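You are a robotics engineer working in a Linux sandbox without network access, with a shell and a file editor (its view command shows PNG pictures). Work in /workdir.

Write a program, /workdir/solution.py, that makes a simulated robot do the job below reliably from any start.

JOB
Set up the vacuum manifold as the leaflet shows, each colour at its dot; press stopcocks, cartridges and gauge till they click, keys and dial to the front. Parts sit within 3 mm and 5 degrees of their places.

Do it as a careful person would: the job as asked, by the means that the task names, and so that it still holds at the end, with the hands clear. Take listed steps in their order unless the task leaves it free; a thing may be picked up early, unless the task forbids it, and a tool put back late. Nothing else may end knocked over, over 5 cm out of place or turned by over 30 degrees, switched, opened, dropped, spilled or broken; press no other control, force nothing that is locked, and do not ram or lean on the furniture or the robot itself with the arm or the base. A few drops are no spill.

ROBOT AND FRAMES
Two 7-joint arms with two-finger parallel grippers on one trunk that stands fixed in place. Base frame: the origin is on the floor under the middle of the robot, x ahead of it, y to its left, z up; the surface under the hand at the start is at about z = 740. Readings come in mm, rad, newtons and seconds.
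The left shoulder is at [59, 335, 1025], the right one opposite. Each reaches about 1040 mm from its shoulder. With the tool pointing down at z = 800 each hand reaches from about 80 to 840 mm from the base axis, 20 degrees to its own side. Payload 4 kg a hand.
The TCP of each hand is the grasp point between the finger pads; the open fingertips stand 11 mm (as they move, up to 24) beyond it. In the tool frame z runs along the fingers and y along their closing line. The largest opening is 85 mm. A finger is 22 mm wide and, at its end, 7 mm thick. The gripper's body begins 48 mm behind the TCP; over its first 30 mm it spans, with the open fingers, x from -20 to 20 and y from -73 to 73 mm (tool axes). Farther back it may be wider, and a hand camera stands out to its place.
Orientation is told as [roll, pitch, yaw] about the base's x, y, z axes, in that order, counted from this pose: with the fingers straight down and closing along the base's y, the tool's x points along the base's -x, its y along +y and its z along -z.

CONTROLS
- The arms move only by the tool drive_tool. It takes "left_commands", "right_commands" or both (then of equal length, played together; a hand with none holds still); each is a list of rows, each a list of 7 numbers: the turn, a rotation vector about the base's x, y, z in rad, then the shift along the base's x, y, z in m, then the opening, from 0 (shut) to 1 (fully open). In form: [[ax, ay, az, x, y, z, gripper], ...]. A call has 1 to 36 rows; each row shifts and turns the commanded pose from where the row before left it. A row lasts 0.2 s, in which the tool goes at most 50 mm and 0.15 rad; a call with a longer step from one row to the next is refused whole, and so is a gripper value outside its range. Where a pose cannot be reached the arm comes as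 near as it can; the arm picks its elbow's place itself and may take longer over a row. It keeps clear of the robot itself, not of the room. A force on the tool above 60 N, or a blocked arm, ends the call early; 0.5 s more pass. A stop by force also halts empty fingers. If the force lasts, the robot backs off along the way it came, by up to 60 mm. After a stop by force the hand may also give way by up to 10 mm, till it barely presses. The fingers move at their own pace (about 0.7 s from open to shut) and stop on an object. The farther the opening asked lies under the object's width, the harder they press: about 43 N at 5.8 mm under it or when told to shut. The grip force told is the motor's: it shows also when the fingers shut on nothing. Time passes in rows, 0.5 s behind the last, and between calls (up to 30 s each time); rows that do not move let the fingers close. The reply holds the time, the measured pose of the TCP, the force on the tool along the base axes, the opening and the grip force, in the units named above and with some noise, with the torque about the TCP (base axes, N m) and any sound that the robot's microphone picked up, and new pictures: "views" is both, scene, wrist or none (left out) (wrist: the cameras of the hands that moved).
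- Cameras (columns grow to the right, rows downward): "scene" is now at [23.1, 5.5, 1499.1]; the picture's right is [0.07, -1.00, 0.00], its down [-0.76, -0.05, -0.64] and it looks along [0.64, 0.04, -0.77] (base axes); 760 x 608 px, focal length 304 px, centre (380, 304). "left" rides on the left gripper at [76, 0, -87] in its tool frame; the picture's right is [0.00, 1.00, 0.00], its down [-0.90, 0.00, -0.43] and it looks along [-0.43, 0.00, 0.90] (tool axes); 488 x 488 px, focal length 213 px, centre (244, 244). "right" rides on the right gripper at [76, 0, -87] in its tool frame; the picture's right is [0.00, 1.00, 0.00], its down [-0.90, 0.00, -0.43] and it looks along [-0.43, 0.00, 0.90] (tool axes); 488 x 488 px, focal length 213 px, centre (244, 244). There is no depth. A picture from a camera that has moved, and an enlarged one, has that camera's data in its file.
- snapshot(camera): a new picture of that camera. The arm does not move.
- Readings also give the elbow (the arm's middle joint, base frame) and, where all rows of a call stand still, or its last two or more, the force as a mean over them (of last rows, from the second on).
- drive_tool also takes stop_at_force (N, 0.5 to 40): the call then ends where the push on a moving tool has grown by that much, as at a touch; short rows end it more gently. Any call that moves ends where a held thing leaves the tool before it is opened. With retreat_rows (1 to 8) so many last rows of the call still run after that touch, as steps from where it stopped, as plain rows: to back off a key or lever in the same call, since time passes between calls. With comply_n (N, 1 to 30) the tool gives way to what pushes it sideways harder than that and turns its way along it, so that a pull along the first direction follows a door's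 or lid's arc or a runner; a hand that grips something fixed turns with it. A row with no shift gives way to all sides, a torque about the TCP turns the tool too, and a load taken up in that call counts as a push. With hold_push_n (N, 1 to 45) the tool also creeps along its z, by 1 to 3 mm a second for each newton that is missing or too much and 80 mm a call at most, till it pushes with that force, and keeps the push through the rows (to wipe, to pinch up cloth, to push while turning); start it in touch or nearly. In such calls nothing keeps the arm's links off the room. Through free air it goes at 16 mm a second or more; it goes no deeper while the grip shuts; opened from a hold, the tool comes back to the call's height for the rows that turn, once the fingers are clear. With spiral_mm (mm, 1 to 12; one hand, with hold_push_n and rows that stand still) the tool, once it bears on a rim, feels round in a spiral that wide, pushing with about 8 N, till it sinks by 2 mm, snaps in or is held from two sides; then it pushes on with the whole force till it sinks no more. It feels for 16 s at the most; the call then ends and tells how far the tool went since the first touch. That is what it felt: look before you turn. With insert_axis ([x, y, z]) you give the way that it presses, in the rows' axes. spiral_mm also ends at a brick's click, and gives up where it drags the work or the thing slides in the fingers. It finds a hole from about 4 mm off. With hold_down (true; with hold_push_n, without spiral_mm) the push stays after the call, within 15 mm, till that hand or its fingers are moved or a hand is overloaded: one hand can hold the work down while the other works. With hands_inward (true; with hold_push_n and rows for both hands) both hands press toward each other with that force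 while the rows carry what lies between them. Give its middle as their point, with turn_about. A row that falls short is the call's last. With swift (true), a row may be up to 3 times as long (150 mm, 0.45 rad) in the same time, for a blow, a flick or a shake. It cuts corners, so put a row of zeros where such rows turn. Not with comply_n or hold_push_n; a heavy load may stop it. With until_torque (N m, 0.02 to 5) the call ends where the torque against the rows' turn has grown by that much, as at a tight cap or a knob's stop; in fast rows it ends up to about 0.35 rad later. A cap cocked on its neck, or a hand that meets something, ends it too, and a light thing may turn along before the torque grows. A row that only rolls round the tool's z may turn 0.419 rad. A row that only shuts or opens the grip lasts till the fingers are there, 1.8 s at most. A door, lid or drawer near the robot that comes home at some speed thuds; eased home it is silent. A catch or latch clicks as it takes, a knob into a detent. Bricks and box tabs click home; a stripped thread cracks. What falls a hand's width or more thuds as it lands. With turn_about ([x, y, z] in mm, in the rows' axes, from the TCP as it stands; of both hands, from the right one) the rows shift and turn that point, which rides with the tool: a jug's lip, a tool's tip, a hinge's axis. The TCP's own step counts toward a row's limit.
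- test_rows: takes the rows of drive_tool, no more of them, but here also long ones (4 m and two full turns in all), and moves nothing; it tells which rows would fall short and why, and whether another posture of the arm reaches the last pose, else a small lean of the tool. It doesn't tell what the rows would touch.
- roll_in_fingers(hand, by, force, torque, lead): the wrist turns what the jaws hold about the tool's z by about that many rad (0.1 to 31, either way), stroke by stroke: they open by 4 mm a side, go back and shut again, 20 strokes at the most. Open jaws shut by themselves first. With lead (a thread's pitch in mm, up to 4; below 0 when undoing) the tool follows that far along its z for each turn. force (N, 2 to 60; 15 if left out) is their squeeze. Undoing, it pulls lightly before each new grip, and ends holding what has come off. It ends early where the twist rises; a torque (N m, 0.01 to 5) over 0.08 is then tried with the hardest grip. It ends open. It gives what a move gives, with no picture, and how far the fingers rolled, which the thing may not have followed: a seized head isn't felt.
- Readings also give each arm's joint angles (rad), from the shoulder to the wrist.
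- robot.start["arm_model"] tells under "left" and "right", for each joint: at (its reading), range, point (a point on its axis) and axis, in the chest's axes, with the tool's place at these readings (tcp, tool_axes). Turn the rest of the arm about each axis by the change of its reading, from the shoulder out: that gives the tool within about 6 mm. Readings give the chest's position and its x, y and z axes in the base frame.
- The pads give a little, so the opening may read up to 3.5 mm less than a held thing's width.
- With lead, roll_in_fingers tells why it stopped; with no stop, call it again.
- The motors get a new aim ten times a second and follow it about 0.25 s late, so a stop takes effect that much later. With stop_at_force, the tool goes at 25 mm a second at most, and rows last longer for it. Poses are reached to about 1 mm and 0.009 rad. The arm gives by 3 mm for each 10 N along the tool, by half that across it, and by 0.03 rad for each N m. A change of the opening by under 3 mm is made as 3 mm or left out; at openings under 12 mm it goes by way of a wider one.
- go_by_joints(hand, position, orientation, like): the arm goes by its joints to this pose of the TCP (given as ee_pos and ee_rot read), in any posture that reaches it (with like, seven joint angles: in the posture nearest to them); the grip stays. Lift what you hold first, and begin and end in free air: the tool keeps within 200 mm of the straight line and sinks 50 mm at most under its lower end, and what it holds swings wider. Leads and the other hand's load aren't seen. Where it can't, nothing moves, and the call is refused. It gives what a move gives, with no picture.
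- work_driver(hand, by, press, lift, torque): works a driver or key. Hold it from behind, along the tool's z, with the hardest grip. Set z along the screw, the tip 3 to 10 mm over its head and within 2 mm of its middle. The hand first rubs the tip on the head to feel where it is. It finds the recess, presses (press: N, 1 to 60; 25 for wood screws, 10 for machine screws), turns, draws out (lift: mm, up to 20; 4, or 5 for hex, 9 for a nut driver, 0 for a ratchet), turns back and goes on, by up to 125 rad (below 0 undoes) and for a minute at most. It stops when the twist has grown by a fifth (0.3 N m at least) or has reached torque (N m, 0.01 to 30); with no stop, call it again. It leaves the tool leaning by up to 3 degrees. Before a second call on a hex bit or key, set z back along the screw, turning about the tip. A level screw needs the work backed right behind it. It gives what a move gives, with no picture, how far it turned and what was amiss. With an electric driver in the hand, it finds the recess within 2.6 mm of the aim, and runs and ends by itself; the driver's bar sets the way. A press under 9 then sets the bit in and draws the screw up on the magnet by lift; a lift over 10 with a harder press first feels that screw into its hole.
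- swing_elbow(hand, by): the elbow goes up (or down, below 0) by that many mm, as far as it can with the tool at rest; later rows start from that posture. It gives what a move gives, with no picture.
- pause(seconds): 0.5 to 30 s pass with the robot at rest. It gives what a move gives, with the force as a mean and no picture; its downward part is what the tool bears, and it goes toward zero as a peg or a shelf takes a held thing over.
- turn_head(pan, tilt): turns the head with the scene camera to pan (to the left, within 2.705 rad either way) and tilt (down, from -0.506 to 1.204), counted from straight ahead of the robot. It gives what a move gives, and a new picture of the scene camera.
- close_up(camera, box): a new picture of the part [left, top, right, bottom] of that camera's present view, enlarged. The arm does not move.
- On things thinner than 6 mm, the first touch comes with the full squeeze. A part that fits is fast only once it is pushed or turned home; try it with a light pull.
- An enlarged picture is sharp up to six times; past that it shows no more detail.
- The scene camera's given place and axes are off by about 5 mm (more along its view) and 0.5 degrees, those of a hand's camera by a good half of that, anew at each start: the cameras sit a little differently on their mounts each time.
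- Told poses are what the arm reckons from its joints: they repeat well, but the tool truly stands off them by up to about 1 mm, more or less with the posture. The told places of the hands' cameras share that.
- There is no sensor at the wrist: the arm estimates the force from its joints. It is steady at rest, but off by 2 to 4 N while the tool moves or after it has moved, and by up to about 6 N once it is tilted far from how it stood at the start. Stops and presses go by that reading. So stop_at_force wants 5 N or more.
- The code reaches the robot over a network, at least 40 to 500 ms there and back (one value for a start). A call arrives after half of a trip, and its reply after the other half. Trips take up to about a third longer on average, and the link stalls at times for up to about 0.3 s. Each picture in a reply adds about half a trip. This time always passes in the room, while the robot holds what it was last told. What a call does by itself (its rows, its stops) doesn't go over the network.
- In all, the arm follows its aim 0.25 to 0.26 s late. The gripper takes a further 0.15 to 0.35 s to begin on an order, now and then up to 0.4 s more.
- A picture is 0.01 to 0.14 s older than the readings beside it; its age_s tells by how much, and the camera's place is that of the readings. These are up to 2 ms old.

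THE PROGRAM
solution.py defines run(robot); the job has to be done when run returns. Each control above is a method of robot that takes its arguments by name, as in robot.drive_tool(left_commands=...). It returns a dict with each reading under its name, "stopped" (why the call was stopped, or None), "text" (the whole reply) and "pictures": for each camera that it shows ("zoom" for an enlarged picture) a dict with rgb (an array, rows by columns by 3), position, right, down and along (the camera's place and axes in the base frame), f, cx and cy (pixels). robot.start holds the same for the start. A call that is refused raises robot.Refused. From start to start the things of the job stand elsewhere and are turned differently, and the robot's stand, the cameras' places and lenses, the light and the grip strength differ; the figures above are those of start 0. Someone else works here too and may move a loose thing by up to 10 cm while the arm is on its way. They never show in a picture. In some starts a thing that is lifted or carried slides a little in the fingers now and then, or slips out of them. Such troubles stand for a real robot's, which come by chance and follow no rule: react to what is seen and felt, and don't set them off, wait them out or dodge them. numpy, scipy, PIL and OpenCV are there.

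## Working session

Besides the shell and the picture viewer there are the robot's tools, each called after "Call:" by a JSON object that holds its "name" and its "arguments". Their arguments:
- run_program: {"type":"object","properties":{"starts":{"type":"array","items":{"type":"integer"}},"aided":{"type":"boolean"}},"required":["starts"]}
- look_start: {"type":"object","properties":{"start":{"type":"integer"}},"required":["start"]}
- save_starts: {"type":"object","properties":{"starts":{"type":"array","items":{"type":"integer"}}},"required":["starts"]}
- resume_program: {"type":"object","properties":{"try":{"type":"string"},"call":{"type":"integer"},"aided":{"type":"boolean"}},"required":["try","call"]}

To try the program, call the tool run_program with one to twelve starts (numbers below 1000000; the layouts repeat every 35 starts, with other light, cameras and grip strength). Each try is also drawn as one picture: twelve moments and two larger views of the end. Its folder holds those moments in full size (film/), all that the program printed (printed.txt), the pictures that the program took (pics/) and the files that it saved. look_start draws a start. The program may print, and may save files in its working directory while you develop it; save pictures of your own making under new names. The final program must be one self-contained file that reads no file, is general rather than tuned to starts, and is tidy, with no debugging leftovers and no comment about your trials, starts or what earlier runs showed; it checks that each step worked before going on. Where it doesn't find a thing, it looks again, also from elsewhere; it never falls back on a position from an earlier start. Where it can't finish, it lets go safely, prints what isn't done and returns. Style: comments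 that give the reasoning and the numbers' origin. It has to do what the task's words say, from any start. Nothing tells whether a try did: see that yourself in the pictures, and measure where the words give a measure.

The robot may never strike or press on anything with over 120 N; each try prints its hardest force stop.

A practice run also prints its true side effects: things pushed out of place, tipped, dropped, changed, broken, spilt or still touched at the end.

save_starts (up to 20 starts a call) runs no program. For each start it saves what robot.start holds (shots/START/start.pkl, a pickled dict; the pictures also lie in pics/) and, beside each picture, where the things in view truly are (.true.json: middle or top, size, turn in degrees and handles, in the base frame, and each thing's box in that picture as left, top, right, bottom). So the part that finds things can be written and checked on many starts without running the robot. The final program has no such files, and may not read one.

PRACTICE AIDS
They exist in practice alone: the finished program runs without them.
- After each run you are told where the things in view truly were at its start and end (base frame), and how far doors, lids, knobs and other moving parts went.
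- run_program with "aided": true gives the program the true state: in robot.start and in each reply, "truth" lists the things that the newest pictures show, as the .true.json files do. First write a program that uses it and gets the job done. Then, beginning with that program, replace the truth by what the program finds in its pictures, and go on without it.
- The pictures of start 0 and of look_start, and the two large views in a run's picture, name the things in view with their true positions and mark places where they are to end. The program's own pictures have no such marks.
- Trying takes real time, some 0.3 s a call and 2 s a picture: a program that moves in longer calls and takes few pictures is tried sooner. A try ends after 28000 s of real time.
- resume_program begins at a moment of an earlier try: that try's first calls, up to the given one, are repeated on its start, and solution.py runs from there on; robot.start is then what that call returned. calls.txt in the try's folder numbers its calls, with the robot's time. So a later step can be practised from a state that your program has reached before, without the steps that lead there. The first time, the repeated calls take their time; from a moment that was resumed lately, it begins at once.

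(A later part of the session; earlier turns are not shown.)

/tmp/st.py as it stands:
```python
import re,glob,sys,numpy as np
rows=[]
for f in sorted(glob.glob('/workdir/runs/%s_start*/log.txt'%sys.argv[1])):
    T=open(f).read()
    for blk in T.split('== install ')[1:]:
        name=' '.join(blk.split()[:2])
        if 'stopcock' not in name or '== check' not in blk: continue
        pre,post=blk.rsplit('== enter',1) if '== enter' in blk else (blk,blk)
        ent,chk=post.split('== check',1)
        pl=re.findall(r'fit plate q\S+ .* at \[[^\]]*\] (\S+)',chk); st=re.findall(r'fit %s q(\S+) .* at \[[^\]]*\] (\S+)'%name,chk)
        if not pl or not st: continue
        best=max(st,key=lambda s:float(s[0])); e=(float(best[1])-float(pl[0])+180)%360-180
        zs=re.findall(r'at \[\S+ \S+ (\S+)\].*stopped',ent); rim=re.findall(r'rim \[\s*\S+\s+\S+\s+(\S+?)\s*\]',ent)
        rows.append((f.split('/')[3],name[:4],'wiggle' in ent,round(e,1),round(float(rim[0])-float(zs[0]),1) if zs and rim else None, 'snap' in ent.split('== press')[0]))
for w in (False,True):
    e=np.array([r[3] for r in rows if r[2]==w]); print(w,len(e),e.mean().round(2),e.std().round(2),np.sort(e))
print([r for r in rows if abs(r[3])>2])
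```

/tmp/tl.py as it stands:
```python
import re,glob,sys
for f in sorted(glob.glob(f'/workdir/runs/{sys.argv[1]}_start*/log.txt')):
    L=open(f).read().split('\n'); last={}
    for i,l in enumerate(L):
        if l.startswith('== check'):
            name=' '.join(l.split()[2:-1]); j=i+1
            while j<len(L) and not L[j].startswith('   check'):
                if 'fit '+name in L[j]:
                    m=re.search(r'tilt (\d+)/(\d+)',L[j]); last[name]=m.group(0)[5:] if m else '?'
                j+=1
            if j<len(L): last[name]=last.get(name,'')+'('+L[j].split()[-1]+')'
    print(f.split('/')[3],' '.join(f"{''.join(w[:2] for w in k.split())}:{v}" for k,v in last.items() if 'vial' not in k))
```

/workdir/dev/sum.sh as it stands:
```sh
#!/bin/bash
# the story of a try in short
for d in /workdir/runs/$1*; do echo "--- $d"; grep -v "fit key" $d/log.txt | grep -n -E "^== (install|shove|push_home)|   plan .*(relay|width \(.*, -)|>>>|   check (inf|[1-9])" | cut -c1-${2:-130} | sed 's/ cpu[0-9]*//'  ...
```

Call:
{"name": "run_program", "arguments": {"starts": [45,43,7,35,39,40,41,42,44,46], "aided": true}}

```text
start 45: the program ran to its end; ended at 1183 s after 690 calls; force stops 0; side effects: none; picture: runs/045_start45/film.png
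truly, at the start (base frame, mm): manifold base middle [584.0, 136.0, 759.0], turned -92.0 degrees; red catch vial middle [627.0, 357.0, 766.0], turned 52.0 degrees; yellow catch vial middle [742.0, -24.0, 766.0], turned -106.0 degrees; green catch vial middle [773.0, 237.0, 766.0], turned 122.0 degrees; blue catch vial middle [764.0, -140.0, 766.0], turned 170.0 degrees; black catch vial middle [468.0, 67.0, 766.0], turned 101.0 degrees; glass chamber middle [366.0, 449.0, 775.0], turned -163.0 degrees; manifold top plate middle [774.0, 417.0, 754.0], turned 150.0 degrees; red luer stopcock middle [437.0, -95.0, 765.0], turned -105.0 degrees; red silica cartridge middle [580.0, -249.0, 780.0], turned -82.0 degrees; yellow luer stopcock middle [416.0, -176.0, 765.0], turned -105.0 degrees; yellow silica cartridge middle [568.0, -166.0, 780.0], turned -82.0 degrees; green luer stopcock middle [448.0, -54.0, 765.0], turned -105.0 degrees; green silica cartridge middle [562.0, -125.0, 780.0], turned -82.0 degrees; blue luer stopcock middle [405.0, -217.0, 765.0], turned -105.0 degrees; blue silica cartridge middle [557.0, -83.0, 780.0], turned -82.0 degrees
truly, at the end (base frame, mm): manifold base middle [584.0, 136.0, 759.0], turned -92.0 degrees; glass chamber middle [585.0, 146.0, 789.0], turned 88.0 degrees; manifold top plate middle [585.0, 147.0, 833.0], turned -92.0 degrees; red luer stopcock middle [583.0, 235.0, 854.0], turned -92.0 degrees; red silica cartridge middle [588.0, 235.0, 895.0], turned -91.0 degrees; yellow luer stopcock middle [582.0, 201.0, 854.0], turned -92.0 degrees; yellow silica cartridge middle [587.0, 201.0, 894.0], turned -168.0 degrees; green luer stopcock middle [581.0, 167.0, 854.0], turned -93.0 degrees; green silica cartridge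 middle [586.0, 167.0, 894.0], turned -49.0 degrees; blue luer stopcock middle [579.0, 133.0, 854.0], turned -91.0 degrees; blue silica cartridge middle [585.0, 133.0, 894.0], turned -28.0 degrees; black luer stopcock middle [578.0, 99.0, 854.0], turned -92.0 degrees; black silica cartridge middle [583.0, 99.0, 894.0], turned -16.0 degrees; vacuum gauge middle [582.0, 57.0, 871.0], turned -92.0 degrees; stopcock block middle [427.0, -150.0, 748.0], turned -105.0 degrees; cartridge block middle [568.0, -166.0, 748.0], turned -82.0 degrees
the manifold is set up

start 43: the program ran to its end; ended at 1322 s after 684 calls; force stops 0; side effects: none; picture: runs/045_start43/film.png
truly, at the start (base frame, mm): manifold base middle [454.0, 194.0, 759.0], turned 169.0 degrees; red catch vial middle [730.0, 114.0, 766.0], turned 107.0 degrees; yellow catch vial middle [702.0, 152.0, 766.0], turned 110.0 degrees; green catch vial middle [692.0, 290.0, 766.0], turned 169.0 degrees; blue catch vial middle [677.0, 18.0, 766.0], turned -108.0 degrees; black catch vial middle [713.0, -34.0, 766.0], turned -150.0 degrees; glass chamber middle [441.0, 464.0, 775.0], turned -53.0 degrees; manifold top plate middle [687.0, 598.0, 754.0], turned 123.0 degrees; red luer stopcock middle [411.0, -62.0, 765.0], turned -80.0 degrees; red silica cartridge middle [571.0, -139.0, 780.0], turned -75.0 degrees; yellow luer stopcock middle [426.0, -145.0, 765.0], turned -80.0 degrees; yellow silica cartridge middle [549.0, -58.0, 780.0], turned -75.0 degrees; green luer stopcock middle [403.0, -21.0, 765.0], turned -80.0 degrees; green silica cartridge middle [538.0, -17.0, 780.0], turned -75.0 degrees; blue luer stopcock middle [434.0, -186.0, 765.0], turned -80.0 degrees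; blue silica cartridge middle [528.0, 24.0, 780.0], turned -75.0 degrees
truly, at the end (base frame, mm): manifold base middle [454.0, 194.0, 759.0], turned 169.0 degrees; glass chamber middle [463.0, 192.0, 789.0], turned -11.0 degrees; manifold top plate middle [463.0, 192.0, 833.0], turned 169.0 degrees; red luer stopcock middle [550.0, 181.0, 854.0], turned 168.0 degrees; red silica cartridge middle [548.0, 176.0, 894.0], turned 123.0 degrees; yellow luer stopcock middle [517.0, 187.0, 854.0], turned 168.0 degrees; yellow silica cartridge middle [516.0, 182.0, 894.0], turned -115.0 degrees; green luer stopcock middle [483.0, 193.0, 854.0], turned 170.0 degrees; green silica cartridge middle [482.0, 188.0, 894.0], turned -146.0 degrees; blue luer stopcock middle [450.0, 200.0, 854.0], turned 167.0 degrees; blue silica cartridge middle [449.0, 195.0, 894.0], turned 95.0 degrees; black luer stopcock middle [416.0, 206.0, 854.0], turned 168.0 degrees; black silica cartridge middle [415.0, 201.0, 894.0], turned 95.0 degrees; vacuum gauge middle [374.0, 209.0, 871.0], turned 169.0 degrees; stopcock block middle [426.0, -119.0, 748.0], turned -80.0 degrees; cartridge block middle [549.0, -58.0, 748.0], turned -75.0 degrees
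the black cartridge does not go in
the manifold is set up

start 7: the program ran to its end; ended at 1371 s after 738 calls; force stops 0; side effects: none; picture: runs/045_start7/film.png
truly, at the start (base frame, mm): manifold base middle [490.0, 95.0, 759.0], turned 151.0 degrees; red catch vial middle [721.0, 23.0, 766.0], turned -121.0 degrees; yellow catch vial middle [805.0, 58.0, 766.0], turned -124.0 degrees; green catch vial middle [771.0, -30.0, 766.0], turned -173.0 degrees; blue catch vial middle [726.0, 241.0, 766.0], turned -90.0 degrees; black catch vial middle [767.0, 264.0, 766.0], turned -163.0 degrees; glass chamber middle [546.0, 381.0, 775.0], turned -62.0 degrees; manifold top plate middle [762.0, 453.0, 754.0], turned -2.0 degrees; red luer stopcock middle [566.0, -186.0, 765.0], turned -108.0 degrees; red silica cartridge middle [713.0, -320.0, 780.0], turned -74.0 degrees; yellow luer stopcock middle [540.0, -266.0, 765.0], turned -108.0 degrees; yellow silica cartridge middle [689.0, -239.0, 780.0], turned -74.0 degrees; green luer stopcock middle [579.0, -146.0, 765.0], turned -108.0 degrees; green silica cartridge middle [677.0, -199.0, 780.0], turned -74.0 degrees; blue luer stopcock middle [527.0, -306.0, 765.0], turned -108.0 degrees; blue silica cartridge middle [665.0, -158.0, 780.0], turned -74.0 degrees
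truly, at the end (base frame, mm): manifold base middle [491.0, 95.0, 759.0], turned 151.0 degrees; red catch vial middle [577.0, 47.0, 787.0], turned -136.0 degrees; yellow catch vial middle [547.0, 64.0, 787.0], turned 141.0 degrees; glass chamber middle [499.0, 89.0, 789.0], turned -29.0 degrees; manifold top plate middle [499.0, 89.0, 833.0], turned 151.0 degrees; red luer stopcock middle [578.0, 51.0, 854.0], turned 151.0 degrees; red silica cartridge middle [576.0, 46.0, 894.0], turned -28.0 degrees; yellow luer stopcock middle [549.0, 67.0, 854.0], turned 149.0 degrees; yellow silica cartridge middle [546.0, 63.0, 894.0], turned 120.0 degrees; green luer stopcock middle [519.0, 84.0, 854.0], turned 151.0 degrees; green silica cartridge middle [517.0, 79.0, 894.0], turned 107.0 degrees; blue luer stopcock middle [489.0, 100.0, 854.0], turned 149.0 degrees; blue silica cartridge middle [487.0, 96.0, 894.0], turned 107.0 degrees; black luer stopcock middle [459.0, 117.0, 854.0], turned 152.0 degrees; black silica cartridge middle [457.0, 112.0, 894.0], turned -29.0 degrees; vacuum gauge middle [420.0, 133.0, 871.0], turned 151.0 degrees
the plate does not go in
the plate does not go in
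the manifold is set up

start 35: the program ran to its end; ended at 1164 s after 681 calls; force stops 0; side effects: none; picture: runs/045_start35/film.png
truly, at the start (base frame, mm): manifold base middle [551.0, 88.0, 759.0], turned -172.0 degrees; red catch vial middle [768.0, -179.0, 766.0], turned -8.0 degrees; yellow catch vial middle [843.0, 216.0, 766.0], turned -2.0 degrees; green catch vial middle [815.0, -82.0, 766.0], turned -72.0 degrees; blue catch vial middle [746.0, 172.0, 766.0], turned -84.0 degrees; black catch vial middle [768.0, 106.0, 766.0], turned 121.0 degrees; glass chamber middle [534.0, 310.0, 775.0], turned -118.0 degrees; manifold top plate middle [777.0, 378.0, 754.0], turned 77.0 degrees; red luer stopcock middle [602.0, -96.0, 765.0], turned -95.0 degrees; red silica cartridge middle [697.0, -345.0, 780.0], turned -94.0 degrees; yellow luer stopcock middle [595.0, -179.0, 765.0], turned -95.0 degrees; yellow silica cartridge middle [702.0, -261.0, 780.0], turned -94.0 degrees; green luer stopcock middle [606.0, -54.0, 765.0], turned -95.0 degrees; green silica cartridge middle [705.0, -220.0, 780.0], turned -94.0 degrees; blue luer stopcock middle [592.0, -221.0, 765.0], turned -95.0 degrees; blue silica cartridge middle [707.0, -178.0, 780.0], turned -94.0 degrees
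truly, at the end (base frame, mm): manifold base middle [551.0, 88.0, 759.0], turned -172.0 degrees; red catch vial middle [648.0, 102.0, 787.0], turned 0.0 degrees; yellow catch vial middle [614.0, 98.0, 787.0], turned -126.0 degrees; green catch vial middle [581.0, 93.0, 787.0], turned -71.0 degrees; blue catch vial middle [547.0, 88.0, 787.0], turned -61.0 degrees; black catch vial middle [513.0, 82.0, 787.0], turned -50.0 degrees; glass chamber middle [560.0, 90.0, 789.0], turned -172.0 degrees; manifold top plate middle [560.0, 91.0, 833.0], turned -172.0 degrees; red luer stopcock middle [646.0, 108.0, 854.0], turned -171.0 degrees; red silica cartridge middle [647.0, 103.0, 894.0], turned -66.0 degrees; yellow luer stopcock middle [613.0, 103.0, 854.0], turned -173.0 degrees; yellow silica cartridge middle [613.0, 98.0, 894.0], turned 175.0 degrees; green luer stopcock middle [579.0, 99.0, 854.0], turned -172.0 degrees; green silica cartridge middle [579.0, 93.0, 894.0], turned 172.0 degrees; blue luer stopcock middle [545.0, 94.0, 854.0], turned -172.0 degrees; blue silica cartridge middle [546.0, 89.0, 894.0], turned -52.0 degrees
the manifold is set up

start 39: the program ran to its end; ended at 1184 s after 643 calls; force stops 0; side effects: none; picture: runs/045_start39/film.png
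truly, at the start (base frame, mm): manifold base middle [662.0, 186.0, 759.0], turned -95.0 degrees; red catch vial middle [919.0, -55.0, 766.0], turned -98.0 degrees; yellow catch vial middle [798.0, 254.0, 766.0], turned -178.0 degrees; green catch vial middle [757.0, 63.0, 766.0], turned -58.0 degrees; blue catch vial middle [554.0, 233.0, 766.0], turned -39.0 degrees; black catch vial middle [786.0, 340.0, 766.0], turned 155.0 degrees; glass chamber middle [508.0, 390.0, 775.0], turned 113.0 degrees; manifold top plate middle [745.0, 506.0, 754.0], turned -77.0 degrees; red luer stopcock middle [537.0, -60.0, 765.0], turned -62.0 degrees; red silica cartridge middle [708.0, -205.0, 780.0], turned -95.0 degrees; yellow luer stopcock middle [576.0, -134.0, 765.0], turned -62.0 degrees; yellow silica cartridge middle [716.0, -121.0, 780.0], turned -95.0 degrees; green luer stopcock middle [518.0, -22.0, 765.0], turned -62.0 degrees; green silica cartridge middle [720.0, -79.0, 780.0], turned -95.0 degrees; blue luer stopcock middle [596.0, -171.0, 765.0], turned -62.0 degrees; blue silica cartridge middle [724.0, -37.0, 780.0], turned -95.0 degrees
truly, at the end (base frame, mm): manifold base middle [662.0, 186.0, 759.0], turned -95.0 degrees; glass chamber middle [663.0, 196.0, 789.0], turned 85.0 degrees; manifold top plate middle [662.0, 197.0, 833.0], turned -95.0 degrees; red luer stopcock middle [664.0, 285.0, 854.0], turned -94.0 degrees; red silica cartridge middle [669.0, 285.0, 894.0], turned -168.0 degrees; yellow luer stopcock middle [662.0, 251.0, 854.0], turned -92.0 degrees; yellow silica cartridge middle [667.0, 251.0, 894.0], turned 176.0 degrees; green luer stopcock middle [659.0, 217.0, 854.0], turned -95.0 degrees; green silica cartridge middle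 [664.0, 217.0, 894.0], turned -99.0 degrees; blue luer stopcock middle [656.0, 183.0, 854.0], turned -95.0 degrees; blue silica cartridge middle [661.0, 183.0, 894.0], turned -96.0 degrees; black luer stopcock middle [653.0, 149.0, 854.0], turned -95.0 degrees; black silica cartridge middle [658.0, 149.0, 894.0], turned 161.0 degrees; vacuum gauge middle [655.0, 107.0, 871.0], turned -95.0 degrees; stopcock block middle [569.0, -109.0, 748.0], turned -62.0 degrees; cartridge block middle [716.0, -121.0, 748.0], turned -95.0 degrees
the manifold is set up

start 40: the program ran to its end; ended at 1341 s after 688 calls; force stops 0; side effects: none; picture: runs/045_start40/film.png
truly, at the start (base frame, mm): manifold base middle [515.0, 92.0, 759.0], turned -105.0 degrees; red catch vial middle [729.0, 136.0, 766.0], turned -17.0 degrees; yellow catch vial middle [545.0, 437.0, 766.0], turned 88.0 degrees; green catch vial middle [797.0, 17.0, 766.0], turned 82.0 degrees; blue catch vial middle [664.0, 395.0, 766.0], turned -162.0 degrees; black catch vial middle [737.0, 200.0, 766.0], turned -24.0 degrees; glass chamber middle [547.0, 313.0, 775.0], turned -170.0 degrees; manifold top plate middle [728.0, 345.0, 754.0], turned -91.0 degrees; red luer stopcock middle [507.0, -202.0, 765.0], turned -68.0 degrees; red silica cartridge middle [678.0, -315.0, 780.0], turned -100.0 degrees; yellow luer stopcock middle [538.0, -280.0, 765.0], turned -68.0 degrees; yellow silica cartridge middle [692.0, -232.0, 780.0], turned -100.0 degrees; green luer stopcock middle [492.0, -163.0, 765.0], turned -68.0 degrees; green silica cartridge middle [699.0, -191.0, 780.0], turned -100.0 degrees; blue luer stopcock middle [554.0, -319.0, 765.0], turned -68.0 degrees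; blue silica cartridge middle [706.0, -150.0, 780.0], turned -100.0 degrees
truly, at the end (base frame, mm): manifold base middle [515.0, 92.0, 759.0], turned -105.0 degrees; glass chamber middle [517.0, 101.0, 789.0], turned 75.0 degrees; manifold top plate middle [517.0, 101.0, 833.0], turned -105.0 degrees; red luer stopcock middle [535.0, 187.0, 854.0], turned -105.0 degrees; red silica cartridge middle [540.0, 186.0, 894.0], turned -77.0 degrees; yellow luer stopcock middle [526.0, 154.0, 854.0], turned -105.0 degrees; yellow silica cartridge middle [531.0, 153.0, 894.0], turned -44.0 degrees; green luer stopcock middle [517.0, 121.0, 854.0], turned -105.0 degrees; green silica cartridge middle [522.0, 120.0, 894.0], turned -75.0 degrees; blue luer stopcock middle [508.0, 89.0, 854.0], turned -104.0 degrees; blue silica cartridge middle [513.0, 87.0, 894.0], turned 45.0 degrees; black luer stopcock middle [500.0, 56.0, 854.0], turned -105.0 degrees; black silica cartridge middle [504.0, 54.0, 894.0], turned -31.0 degrees; vacuum gauge middle [494.0, 14.0, 871.0], turned -106.0 degrees; stopcock block middle [533.0, -255.0, 748.0], turned -68.0 degrees; cartridge block middle [692.0, -232.0, 748.0], turned -100.0 degrees
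the manifold is set up

start 41: the program ran to its end; ended at 1138 s after 660 calls; force stops 0; side effects: none; picture: runs/045_start41/film.png
truly, at the start (base frame, mm): manifold base middle [612.0, 131.0, 759.0], turned -87.0 degrees; red catch vial middle [515.0, 73.0, 766.0], turned 63.0 degrees; yellow catch vial middle [626.0, 346.0, 766.0], turned -140.0 degrees; green catch vial middle [771.0, -66.0, 766.0], turned -16.0 degrees; blue catch vial middle [730.0, 211.0, 766.0], turned 135.0 degrees; black catch vial middle [729.0, 70.0, 766.0], turned 159.0 degrees; glass chamber middle [478.0, 483.0, 775.0], turned -77.0 degrees; manifold top plate middle [686.0, 519.0, 754.0], turned 44.0 degrees; red luer stopcock middle [487.0, -130.0, 765.0], turned -76.0 degrees; red silica cartridge middle [715.0, -268.0, 780.0], turned -86.0 degrees; yellow luer stopcock middle [508.0, -211.0, 765.0], turned -76.0 degrees; yellow silica cartridge middle [708.0, -184.0, 780.0], turned -86.0 degrees; green luer stopcock middle [476.0, -89.0, 765.0], turned -76.0 degrees; green silica cartridge middle [705.0, -142.0, 780.0], turned -86.0 degrees; blue luer stopcock middle [518.0, -252.0, 765.0], turned -76.0 degrees; blue silica cartridge middle [702.0, -101.0, 780.0], turned -86.0 degrees
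truly, at the end (base frame, mm): manifold base middle [612.0, 131.0, 759.0], turned -87.0 degrees; glass chamber middle [612.0, 142.0, 789.0], turned 93.0 degrees; manifold top plate middle [612.0, 142.0, 833.0], turned -87.0 degrees; red luer stopcock middle [603.0, 230.0, 854.0], turned -86.0 degrees; red silica cartridge middle [608.0, 230.0, 894.0], turned -117.0 degrees; yellow luer stopcock middle [605.0, 196.0, 854.0], turned -87.0 degrees; yellow silica cartridge middle [610.0, 197.0, 894.0], turned -163.0 degrees; green luer stopcock middle [606.0, 162.0, 854.0], turned -88.0 degrees; green silica cartridge middle [612.0, 162.0, 894.0], turned -84.0 degrees; blue luer stopcock middle [608.0, 128.0, 854.0], turned -86.0 degrees; blue silica cartridge middle [613.0, 128.0, 894.0], turned -87.0 degrees; black luer stopcock middle [610.0, 94.0, 854.0], turned -86.0 degrees; black silica cartridge middle [615.0, 95.0, 894.0], turned 177.0 degrees; vacuum gauge middle [617.0, 53.0, 871.0], turned -87.0 degrees; stopcock block middle [506.0, -185.0, 748.0], turned -76.0 degrees; cartridge block middle [708.0, -184.0, 748.0], turned -85.0 degrees
the manifold is set up

start 42: the program ran to its end; ended at 1184 s after 715 calls; force stops 0; side effects: none; picture: runs/045_start42/film.png
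truly, at the start (base frame, mm): manifold base middle [490.0, 95.0, 759.0], turned 151.0 degrees; red catch vial middle [721.0, 23.0, 766.0], turned -121.0 degrees; yellow catch vial middle [805.0, 58.0, 766.0], turned -124.0 degrees; green catch vial middle [771.0, -30.0, 766.0], turned -173.0 degrees; blue catch vial middle [726.0, 241.0, 766.0], turned -90.0 degrees; black catch vial middle [767.0, 264.0, 766.0], turned -163.0 degrees; glass chamber middle [546.0, 381.0, 775.0], turned -62.0 degrees; manifold top plate middle [762.0, 453.0, 754.0], turned -2.0 degrees; red luer stopcock middle [566.0, -186.0, 765.0], turned -108.0 degrees; red silica cartridge middle [713.0, -320.0, 780.0], turned -74.0 degrees; yellow luer stopcock middle [540.0, -266.0, 765.0], turned -108.0 degrees; yellow silica cartridge middle [689.0, -239.0, 780.0], turned -74.0 degrees; green luer stopcock middle [579.0, -146.0, 765.0], turned -108.0 degrees; green silica cartridge middle [677.0, -199.0, 780.0], turned -74.0 degrees; blue luer stopcock middle [527.0, -306.0, 765.0], turned -108.0 degrees; blue silica cartridge middle [665.0, -158.0, 780.0], turned -74.0 degrees
truly, at the end (base frame, mm): manifold base middle [491.0, 95.0, 759.0], turned 151.0 degrees; red catch vial middle [577.0, 47.0, 787.0], turned 134.0 degrees; yellow catch vial middle [547.0, 63.0, 787.0], turned 123.0 degrees; glass chamber middle [500.0, 89.0, 789.0], turned -29.0 degrees; manifold top plate middle [500.0, 88.0, 833.0], turned 151.0 degrees; red luer stopcock middle [579.0, 50.0, 854.0], turned 151.0 degrees; red silica cartridge middle [577.0, 45.0, 894.0], turned -28.0 degrees; yellow luer stopcock middle [549.0, 67.0, 854.0], turned 150.0 degrees; yellow silica cartridge middle [547.0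, 61.0, 894.0], turned 109.0 degrees; green luer stopcock middle [520.0, 83.0, 854.0], turned 151.0 degrees; green silica cartridge middle [517.0, 79.0, 895.0], turned 107.0 degrees; blue luer stopcock middle [490.0, 100.0, 854.0], turned 150.0 degrees; blue silica cartridge middle [488.0, 95.0, 894.0], turned 106.0 degrees; black luer stopcock middle [460.0, 116.0, 854.0], turned 151.0 degrees; black silica cartridge middle [458.0, 112.0, 894.0], turned -12.0 degrees; vacuum gauge middle [421.0, 132.0, 871.0], turned 151.0 degrees
the manifold is set up

start 44: the program ran to its end; ended at 1311 s after 675 calls; force stops 0; side effects: none; picture: runs/045_start44/film.png
truly, at the start (base frame, mm): manifold base middle [646.0, 90.0, 759.0], turned -96.0 degrees; red catch vial middle [779.0, 24.0, 766.0], turned -148.0 degrees; yellow catch vial middle [784.0, -63.0, 766.0], turned -72.0 degrees; green catch vial middle [491.0, 120.0, 766.0], turned -46.0 degrees; blue catch vial middle [774.0, 186.0, 766.0], turned -152.0 degrees; black catch vial middle [758.0, 95.0, 766.0], turned 158.0 degrees; glass chamber middle [571.0, 412.0, 775.0], turned -66.0 degrees; manifold top plate middle [849.0, 309.0, 754.0], turned -86.0 degrees; red luer stopcock middle [565.0, -165.0, 765.0], turned -77.0 degrees; red silica cartridge middle [680.0, -345.0, 780.0], turned -90.0 degrees; yellow luer stopcock middle [584.0, -247.0, 765.0], turned -77.0 degrees; yellow silica cartridge middle [681.0, -261.0, 780.0], turned -90.0 degrees; green luer stopcock middle [556.0, -124.0, 765.0], turned -77.0 degrees; green silica cartridge middle [681.0, -219.0, 780.0], turned -90.0 degrees; blue luer stopcock middle [593.0, -288.0, 765.0], turned -77.0 degrees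; blue silica cartridge middle [681.0, -177.0, 780.0], turned -90.0 degrees
truly, at the end (base frame, mm): manifold base middle [646.0, 89.0, 759.0], turned -96.0 degrees; glass chamber middle [647.0, 99.0, 789.0], turned -96.0 degrees; manifold top plate middle [647.0, 99.0, 833.0], turned -96.0 degrees; red luer stopcock middle [651.0, 187.0, 854.0], turned -96.0 degrees; red silica cartridge middle [657.0, 186.0, 894.0], turned -111.0 degrees; yellow luer stopcock middle [648.0, 153.0, 854.0], turned -96.0 degrees; yellow silica cartridge middle [653.0, 152.0, 894.0], turned -96.0 degrees; green luer stopcock middle [644.0, 119.0, 854.0], turned -97.0 degrees; green silica cartridge middle [649.0, 119.0, 894.0], turned -101.0 degrees; blue luer stopcock middle [640.0, 86.0, 854.0], turned -96.0 degrees; blue silica cartridge middle [645.0, 85.0, 894.0], turned -91.0 degrees; black luer stopcock middle [637.0, 52.0, 854.0], turned -98.0 degrees; black silica cartridge middle [642.0, 51.0, 894.0], turned -24.0 degrees; vacuum gauge middle [637.0, 9.0, 871.0], turned -96.0 degrees; stopcock block middle [583.0, -221.0, 748.0], turned -77.0 degrees; cartridge block middle [679.0, -261.0, 748.0], turned -90.0 degrees
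the plate is not where it was
moved: plate
the manifold is set up

start 46: the program ran to its end; ended at 1134 s after 645 calls; force stops 0; side effects: none; picture: runs/045_start46/film.png
truly, at the start (base frame, mm): manifold base middle [548.0, 179.0, 759.0], turned -90.0 degrees; red catch vial middle [782.0, 18.0, 766.0], turned 173.0 degrees; yellow catch vial middle [672.0, 162.0, 766.0], turned 40.0 degrees; green catch vial middle [721.0, 219.0, 766.0], turned -110.0 degrees; blue catch vial middle [750.0, 59.0, 766.0], turned 116.0 degrees; black catch vial middle [421.0, 51.0, 766.0], turned 170.0 degrees; glass chamber middle [499.0, 465.0, 775.0], turned 111.0 degrees; manifold top plate middle [721.0, 445.0, 754.0], turned 94.0 degrees; red luer stopcock middle [444.0, -62.0, 765.0], turned -98.0 degrees; red silica cartridge middle [621.0, -246.0, 780.0], turned -82.0 degrees; yellow luer stopcock middle [432.0, -145.0, 765.0], turned -98.0 degrees; yellow silica cartridge middle [609.0, -163.0, 780.0], turned -82.0 degrees; green luer stopcock middle [450.0, -20.0, 765.0], turned -98.0 degrees; green silica cartridge middle [603.0, -121.0, 780.0], turned -82.0 degrees; blue luer stopcock middle [426.0, -187.0, 765.0], turned -98.0 degrees; blue silica cartridge middle [597.0, -79.0, 780.0], turned -82.0 degrees
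truly, at the end (base frame, mm): manifold base middle [548.0, 179.0, 759.0], turned -90.0 degrees; glass chamber middle [548.0, 189.0, 789.0], turned 90.0 degrees; manifold top plate middle [548.0, 190.0, 833.0], turned -90.0 degrees; red luer stopcock middle [543.0, 277.0, 854.0], turned -89.0 degrees; red silica cartridge middle [549.0, 278.0, 894.0], turned -120.0 degrees; yellow luer stopcock middle [543.0, 243.0, 854.0], turned -90.0 degrees; yellow silica cartridge middle [548.0, 244.0, 894.0], turned -89.0 degrees; green luer stopcock middle [543.0, 210.0, 854.0], turned -91.0 degrees; green silica cartridge middle [548.0, 210.0, 894.0], turned -75.0 degrees; blue luer stopcock middle [543.0, 176.0, 854.0], turned -91.0 degrees; blue silica cartridge middle [548.0, 176.0, 894.0], turned -60.0 degrees; black luer stopcock middle [543.0, 142.0, 854.0], turned -90.0 degrees; black silica cartridge middle [548.0, 142.0, 894.0], turned -13.0 degrees; vacuum gauge middle [548.0, 100.0, 871.0], turned -90.0 degrees; stopcock block middle [441.0, -119.0, 748.0], turned -98.0 degrees; cartridge block middle [609.0, -163.0, 748.0], turned -82.0 degrees
the manifold is set up
```

```bash
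cd /workdir && python3 /tmp/tl.py '045' | grep ^045 | cut -c1-220; python3 /tmp/st.py '045' | tail -1; grep -h "   key" runs/045_start*/log.txt | grep held | awk '{for(i=1;i<=NF;i++) if($i=="turn") t=$(i+1); for(i=1;i<=NF;i++) if($i=="yaw") y=$(i+1); printf "%s:%s/%s ", substr($2,1,3), t, y}'; echo; grep -h "   key" runs/045_start*/log.txt | grep rack | awk '{for(i=1;i<=NF;i++) if($i=="yaw") y=$(i+1); printf "%s:%s ", substr($2,1,3), y}'; echo; dev/sum.sh 045_start44; dev/sum.sh 045_start7;  dev/sum.sh 045_start43
```

```text
045_start35 ch:0/0(0.07) pl:0/0(0.31) rest:0/0(0.11) grst:0/0(0.17) yest:0/0(0.16) blst:?(0.19) blst:1/0(0.19) ga:?(0.26) reca:0/0(0.22) yeca:1/1(0.24) grca:1/1(0.25) blca:5/0(0.14) blca:?(0.12)
045_start39 ch:0/0(0.42) pl:1/0(0.44) rest:0/0(0.2) grst:0/0(0.13) yest:0/0(0.62) blst:?(0.18) blst:0/0(0.16) ga:?(0.13) blca:?(0.31) blca:5/1(0.13) grca:4/1(0.08) yeca:1/0(0.26) reca:2/2(0.41)
045_start40 ch:2/0(0.4) pl:2/0(0.38) rest:0/0(0.21) grst:1/0(0.2) yest:0/0(0.17) blst:?(0.28) blst:0/0(0.28) ga:?(0.15) reca:2/1(0.32) yeca:1/0(0.23) grca:5/0(0.21) blca:0/0(0.2) blca:?(0.22)
045_start41 ch:1/0(0.32) pl:0/0(0.39) rest:1/0(0.16) grst:1/0(0.16) yest:1/0(0.1) blst:?(0.36) blst:1/0(0.38) ga:?(0.08) blca:?(0.18) blca:1/1(0.21) grca:3/0(0.27) yeca:4/1(0.27) reca:5/0(0.17)
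045_start42 ch:0/0(0.29) pl:0/0(0.57) rest:0/0(0.12) grst:0/0(0.12) yest:0/0(0.14) blst:?(0.28) blst:1/0(0.47) ga:?(0.43) blca:?(0.18) blca:4/0(0.15) grca:4/1(0.2) yeca:3/2(0.3) reca:0/1(0.21)
045_start43 ch:0/0(0.25) pl:1/0(0.72) rest:1/0(0.3) grst:1/0(0.27) yest:1/0(0.36) blst:?(0.25) blst:1/0(0.27) ga:?(0.24) blca:?(0.34) blca:1/0(0.21) grca:3/1(0.14) yeca:1/0(0.24) reca:2/1(0.45)
045_start44 ch:1/0(0.24) pl:1/0(0.16) rest:0/0(0.11) grst:0/0(0.25) yest:0/0(0.09) blst:?(0.35) blst:0/0(0.13) ga:?(0.28) blca:?(0.23) blca:1/0(0.26) grca:5/1(0.27) yeca:0/1(0.21) reca:1/0(0.17)
045_start45 ch:1/0(0.23) pl:0/0(0.64) rest:1/0(0.11) grst:1/0(0.24) yest:0/0(0.16) blst:?(0.15) blst:0/0(0.27) ga:?(0.17) blca:?(0.12) blca:6/0(0.26) grca:5/1(0.35) yeca:1/0(0.21) reca:5/0(0.24)
045_start46 ch:1/0(0.22) pl:0/0(0.44) rest:0/0(0.17) grst:0/0(0.16) yest:0/0(0.12) blst:?(0.11) blst:0/0(0.1) ga:?(0.14) blca:?(0.18) blca:7/1(0.31) grca:6/0(0.19) yeca:1/0(0.19) reca:5/2(0.27)
045_start7 ch:0/0(0.21) pl:3/0(0.84) rest:1/0(0.24) grst:1/0(0.14) yest:0/0(0.2) blst:?(0.24) blst:1/0(0.71) ga:?(0.37) blca:?(0.18) blca:4/0(0.18) grca:4/2(0.43) yeca:1/1(0.27) reca:0/1(0.14)
[('045_start39', 'yell', False, 3.0, 6.3, False), ('045_start44', 'blac', False, -2.4, 6.6, False), ('045_start7', 'blue', False, -3.4, 6.2, False)]
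red:0.4/-0.1 gre:0.1/0.1 yel:0.2/0.1 bla:-0.6/0.1 blu:4.8/2.2 blu:0.0/1.6 blu:0.2/0.3 red:0.4/-1.1 gre:0.0/-0.7 yel:-0.2/-2.5 bla:0.1/-2.5 blu:0.0/-0.1 blu:0.6/-0.1 red:0.0/-0.1 red:0.2/-1.0 gre:-0.1/-0.4 yel:0.3/0.7 bla:0.5/0.7 blu:0.0/-1.2 blu:0.1/-0.2 red:0.0/-1.5 gre:0.7/-0.4 yel:-3.2/-1.9 yel:0.1/-0.8 bla:0.2/-0.8 blu:0.0/0.3 blu:-0.4/-1.7 red:0.0/-0.4 gre:-0.2/-0.5 yel:-5.8/-2.4 yel:-4.5/-2.8 yel:0.5/0.4 bla:-0.0/0.4 blu:-0.2/2.7 blu:1.5/1.7 red:0.1/0.0 gre:-0.8/-0.4 yel:-0.4/0.7 bla:0.0/0.7 blu:0.2/0.6 blu:1.8/2.0 red:0.0/-0.0 gre:0.3/0.1 yel:0.4/-0.2 yel:-0.5/-0.2 bla:13.8/-0.2 bla:0.7/-0.2 blu:6.0/-3.3 blu:0.0/-3.8 blu:-0.1/0.3 red:0.0/0.1 gre:0.8/1.3 yel:-0.2/-0.5 yel:0.0/0.4 bla:0.3/0.4 blu:1.6/1.3 blu:-0.4/0.3 red:0.0/0.5 gre:0.4/0.6 yel:-0.5/-0.1 bla:0.3/-0.1 blu:1.3/1.0 blu:0.9/0.6 red:0.2/0.6 gre:-0.2/-0.6 yel:-1.1/0.6 yel:2.1/1.5 bla:-0.6/1.5 blu:0.4/1.5 blu:4.0/1.8 
red:-0.1 gre:0.0 yel:0.3 bla:0.3 blu:1.1 blu:-0.3 red:-1.1 gre:-0.2 yel:-1.1 bla:-1.1 blu:-0.5 blu:0.0 red:-0.1 red:0.5 gre:-1.1 yel:-0.8 bla:-0.8 blu:0.6 blu:-0.5 red:-0.4 gre:-0.7 yel:-0.2 yel:-0.3 bla:-0.3 blu:0.8 blu:-0.4 red:0.0 gre:0.0 yel:0.1 yel:0.6 bla:0.6 blu:0.7 blu:-1.1 red:0.3 gre:0.1 yel:-1.0 bla:-1.0 blu:0.2 blu:-1.5 red:-0.9 gre:-0.4 yel:-0.8 yel:-0.1 bla:-0.1 blu:0.2 blu:0.2 red:-0.4 gre:-0.8 yel:1.0 yel:1.4 bla:1.4 blu:-2.4 blu:0.8 red:-0.3 gre:-0.3 yel:-0.4 bla:-0.4 blu:-0.7 blu:0.4 red:0.1 gre:-0.2 yel:0.0 yel:0.9 bla:0.9 blu:-1.2 blu:-1.4 
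--- /workdir/runs/045_start44
 1 436:== install plate
 1 449:>>> the plate is not where it was
 1 456:>>> moved: plate
 1 657:== install yellow stopcock
 2 660:   plan right cost 7.0 width (13.6, 18.5) spot (0, 0, 12) lean 8 relay [ 561. -123.  748.] tilt 0
 1 679:   plan right cost 6.1 width (13.6, 18.5) spot (0, 0, 12) lean 8 relay [ 561. -123.  748.] tilt 0
 1 867:== install blue stopcock
 2 870:   plan right cost 8.3 width (13.6, 21) spot (0, 0, 25.8) lean 0 relay [ 561. -122.  748.] tilt 0
 1 892:   plan right cost 6.1 width (13.6, 21) spot (0, 0, 25.8) lean 0 relay [ 561. -122.  748.] tilt 0
 1 1068:== install black cartridge
 1 1153:== push_home black cartridge
 1 1327:== install yellow cartridge
 1 1399:== push_home yellow cartridge
 1 1429:== install red cartridge
 1 1503:>>> the manifold is set up
--- /workdir/runs/045_start7
 1 456:== install plate
 2 511:>>> the plate does not go in
 1 547:   plan left cost 4.3 width (13, 21) spot (13.799999999999997, 0, 18.8) lean 22 relay [600. 340. 740.] tilt 0
 1 734:== install yellow stopcock
 2 737:   plan right cost 7.0 width (13.6, 21) spot (0, 0, 25.8) lean 0 relay [ 584. -149.  748.] tilt 0
 1 761:   plan right cost 6.0 width (13.6, 21) spot (0, 0, 25.8) lean 0 relay [ 571. -189.  748.] tilt 0
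 1 931:== install blue stopcock
 1 934:   plan right cost 8.2 width (13.6, 21) spot (0, 0, 25.8) lean 0 relay [ 556. -227.  748.] tilt 0
 1 942:   plan right cost 8.2 width (13.6, 21) spot (0, 0, 25.8) lean 0 relay [ 543. -267.  748.] tilt 0
 1 952:   plan right cost 6.0 width (13.6, 21) spot (0, 0, 25.8) lean 0 relay [ 569. -187.  748.] tilt 0
 1 1125:== install black cartridge
 1 1201:== push_home black cartridge
 1 1474:== install red cartridge
 1 1569:>>> the manifold is set up
--- /workdir/runs/045_start43
 1 781:== install blue stopcock
 1 784:   plan right cost 8.8 width (13.6, 21) spot (0, 0, 25.8) lean 0 relay [408. -22. 748.] tilt 0
 1 796:   plan right cost 7.7 width (13.6, 21) spot (0, 0, 25.8) lean 8 relay [408. -22. 748.] tilt 0
 1 815:   plan right cost 6.1 width (13.6, 21) spot (0, 0, 25.8) lean 8 relay [408. -22. 748.] tilt 0
 1 1017:== install black cartridge
 2 1033:   plan right cost 10.1 width (20.8, 28) spot (0, 0, 45) lean 0 relay [ 559. -100.  748.] tilt 0
 1 1145:>>> the black cartridge does not go in
 1 1410:== install red cartridge
 1 1494:>>> the manifold is set up
```

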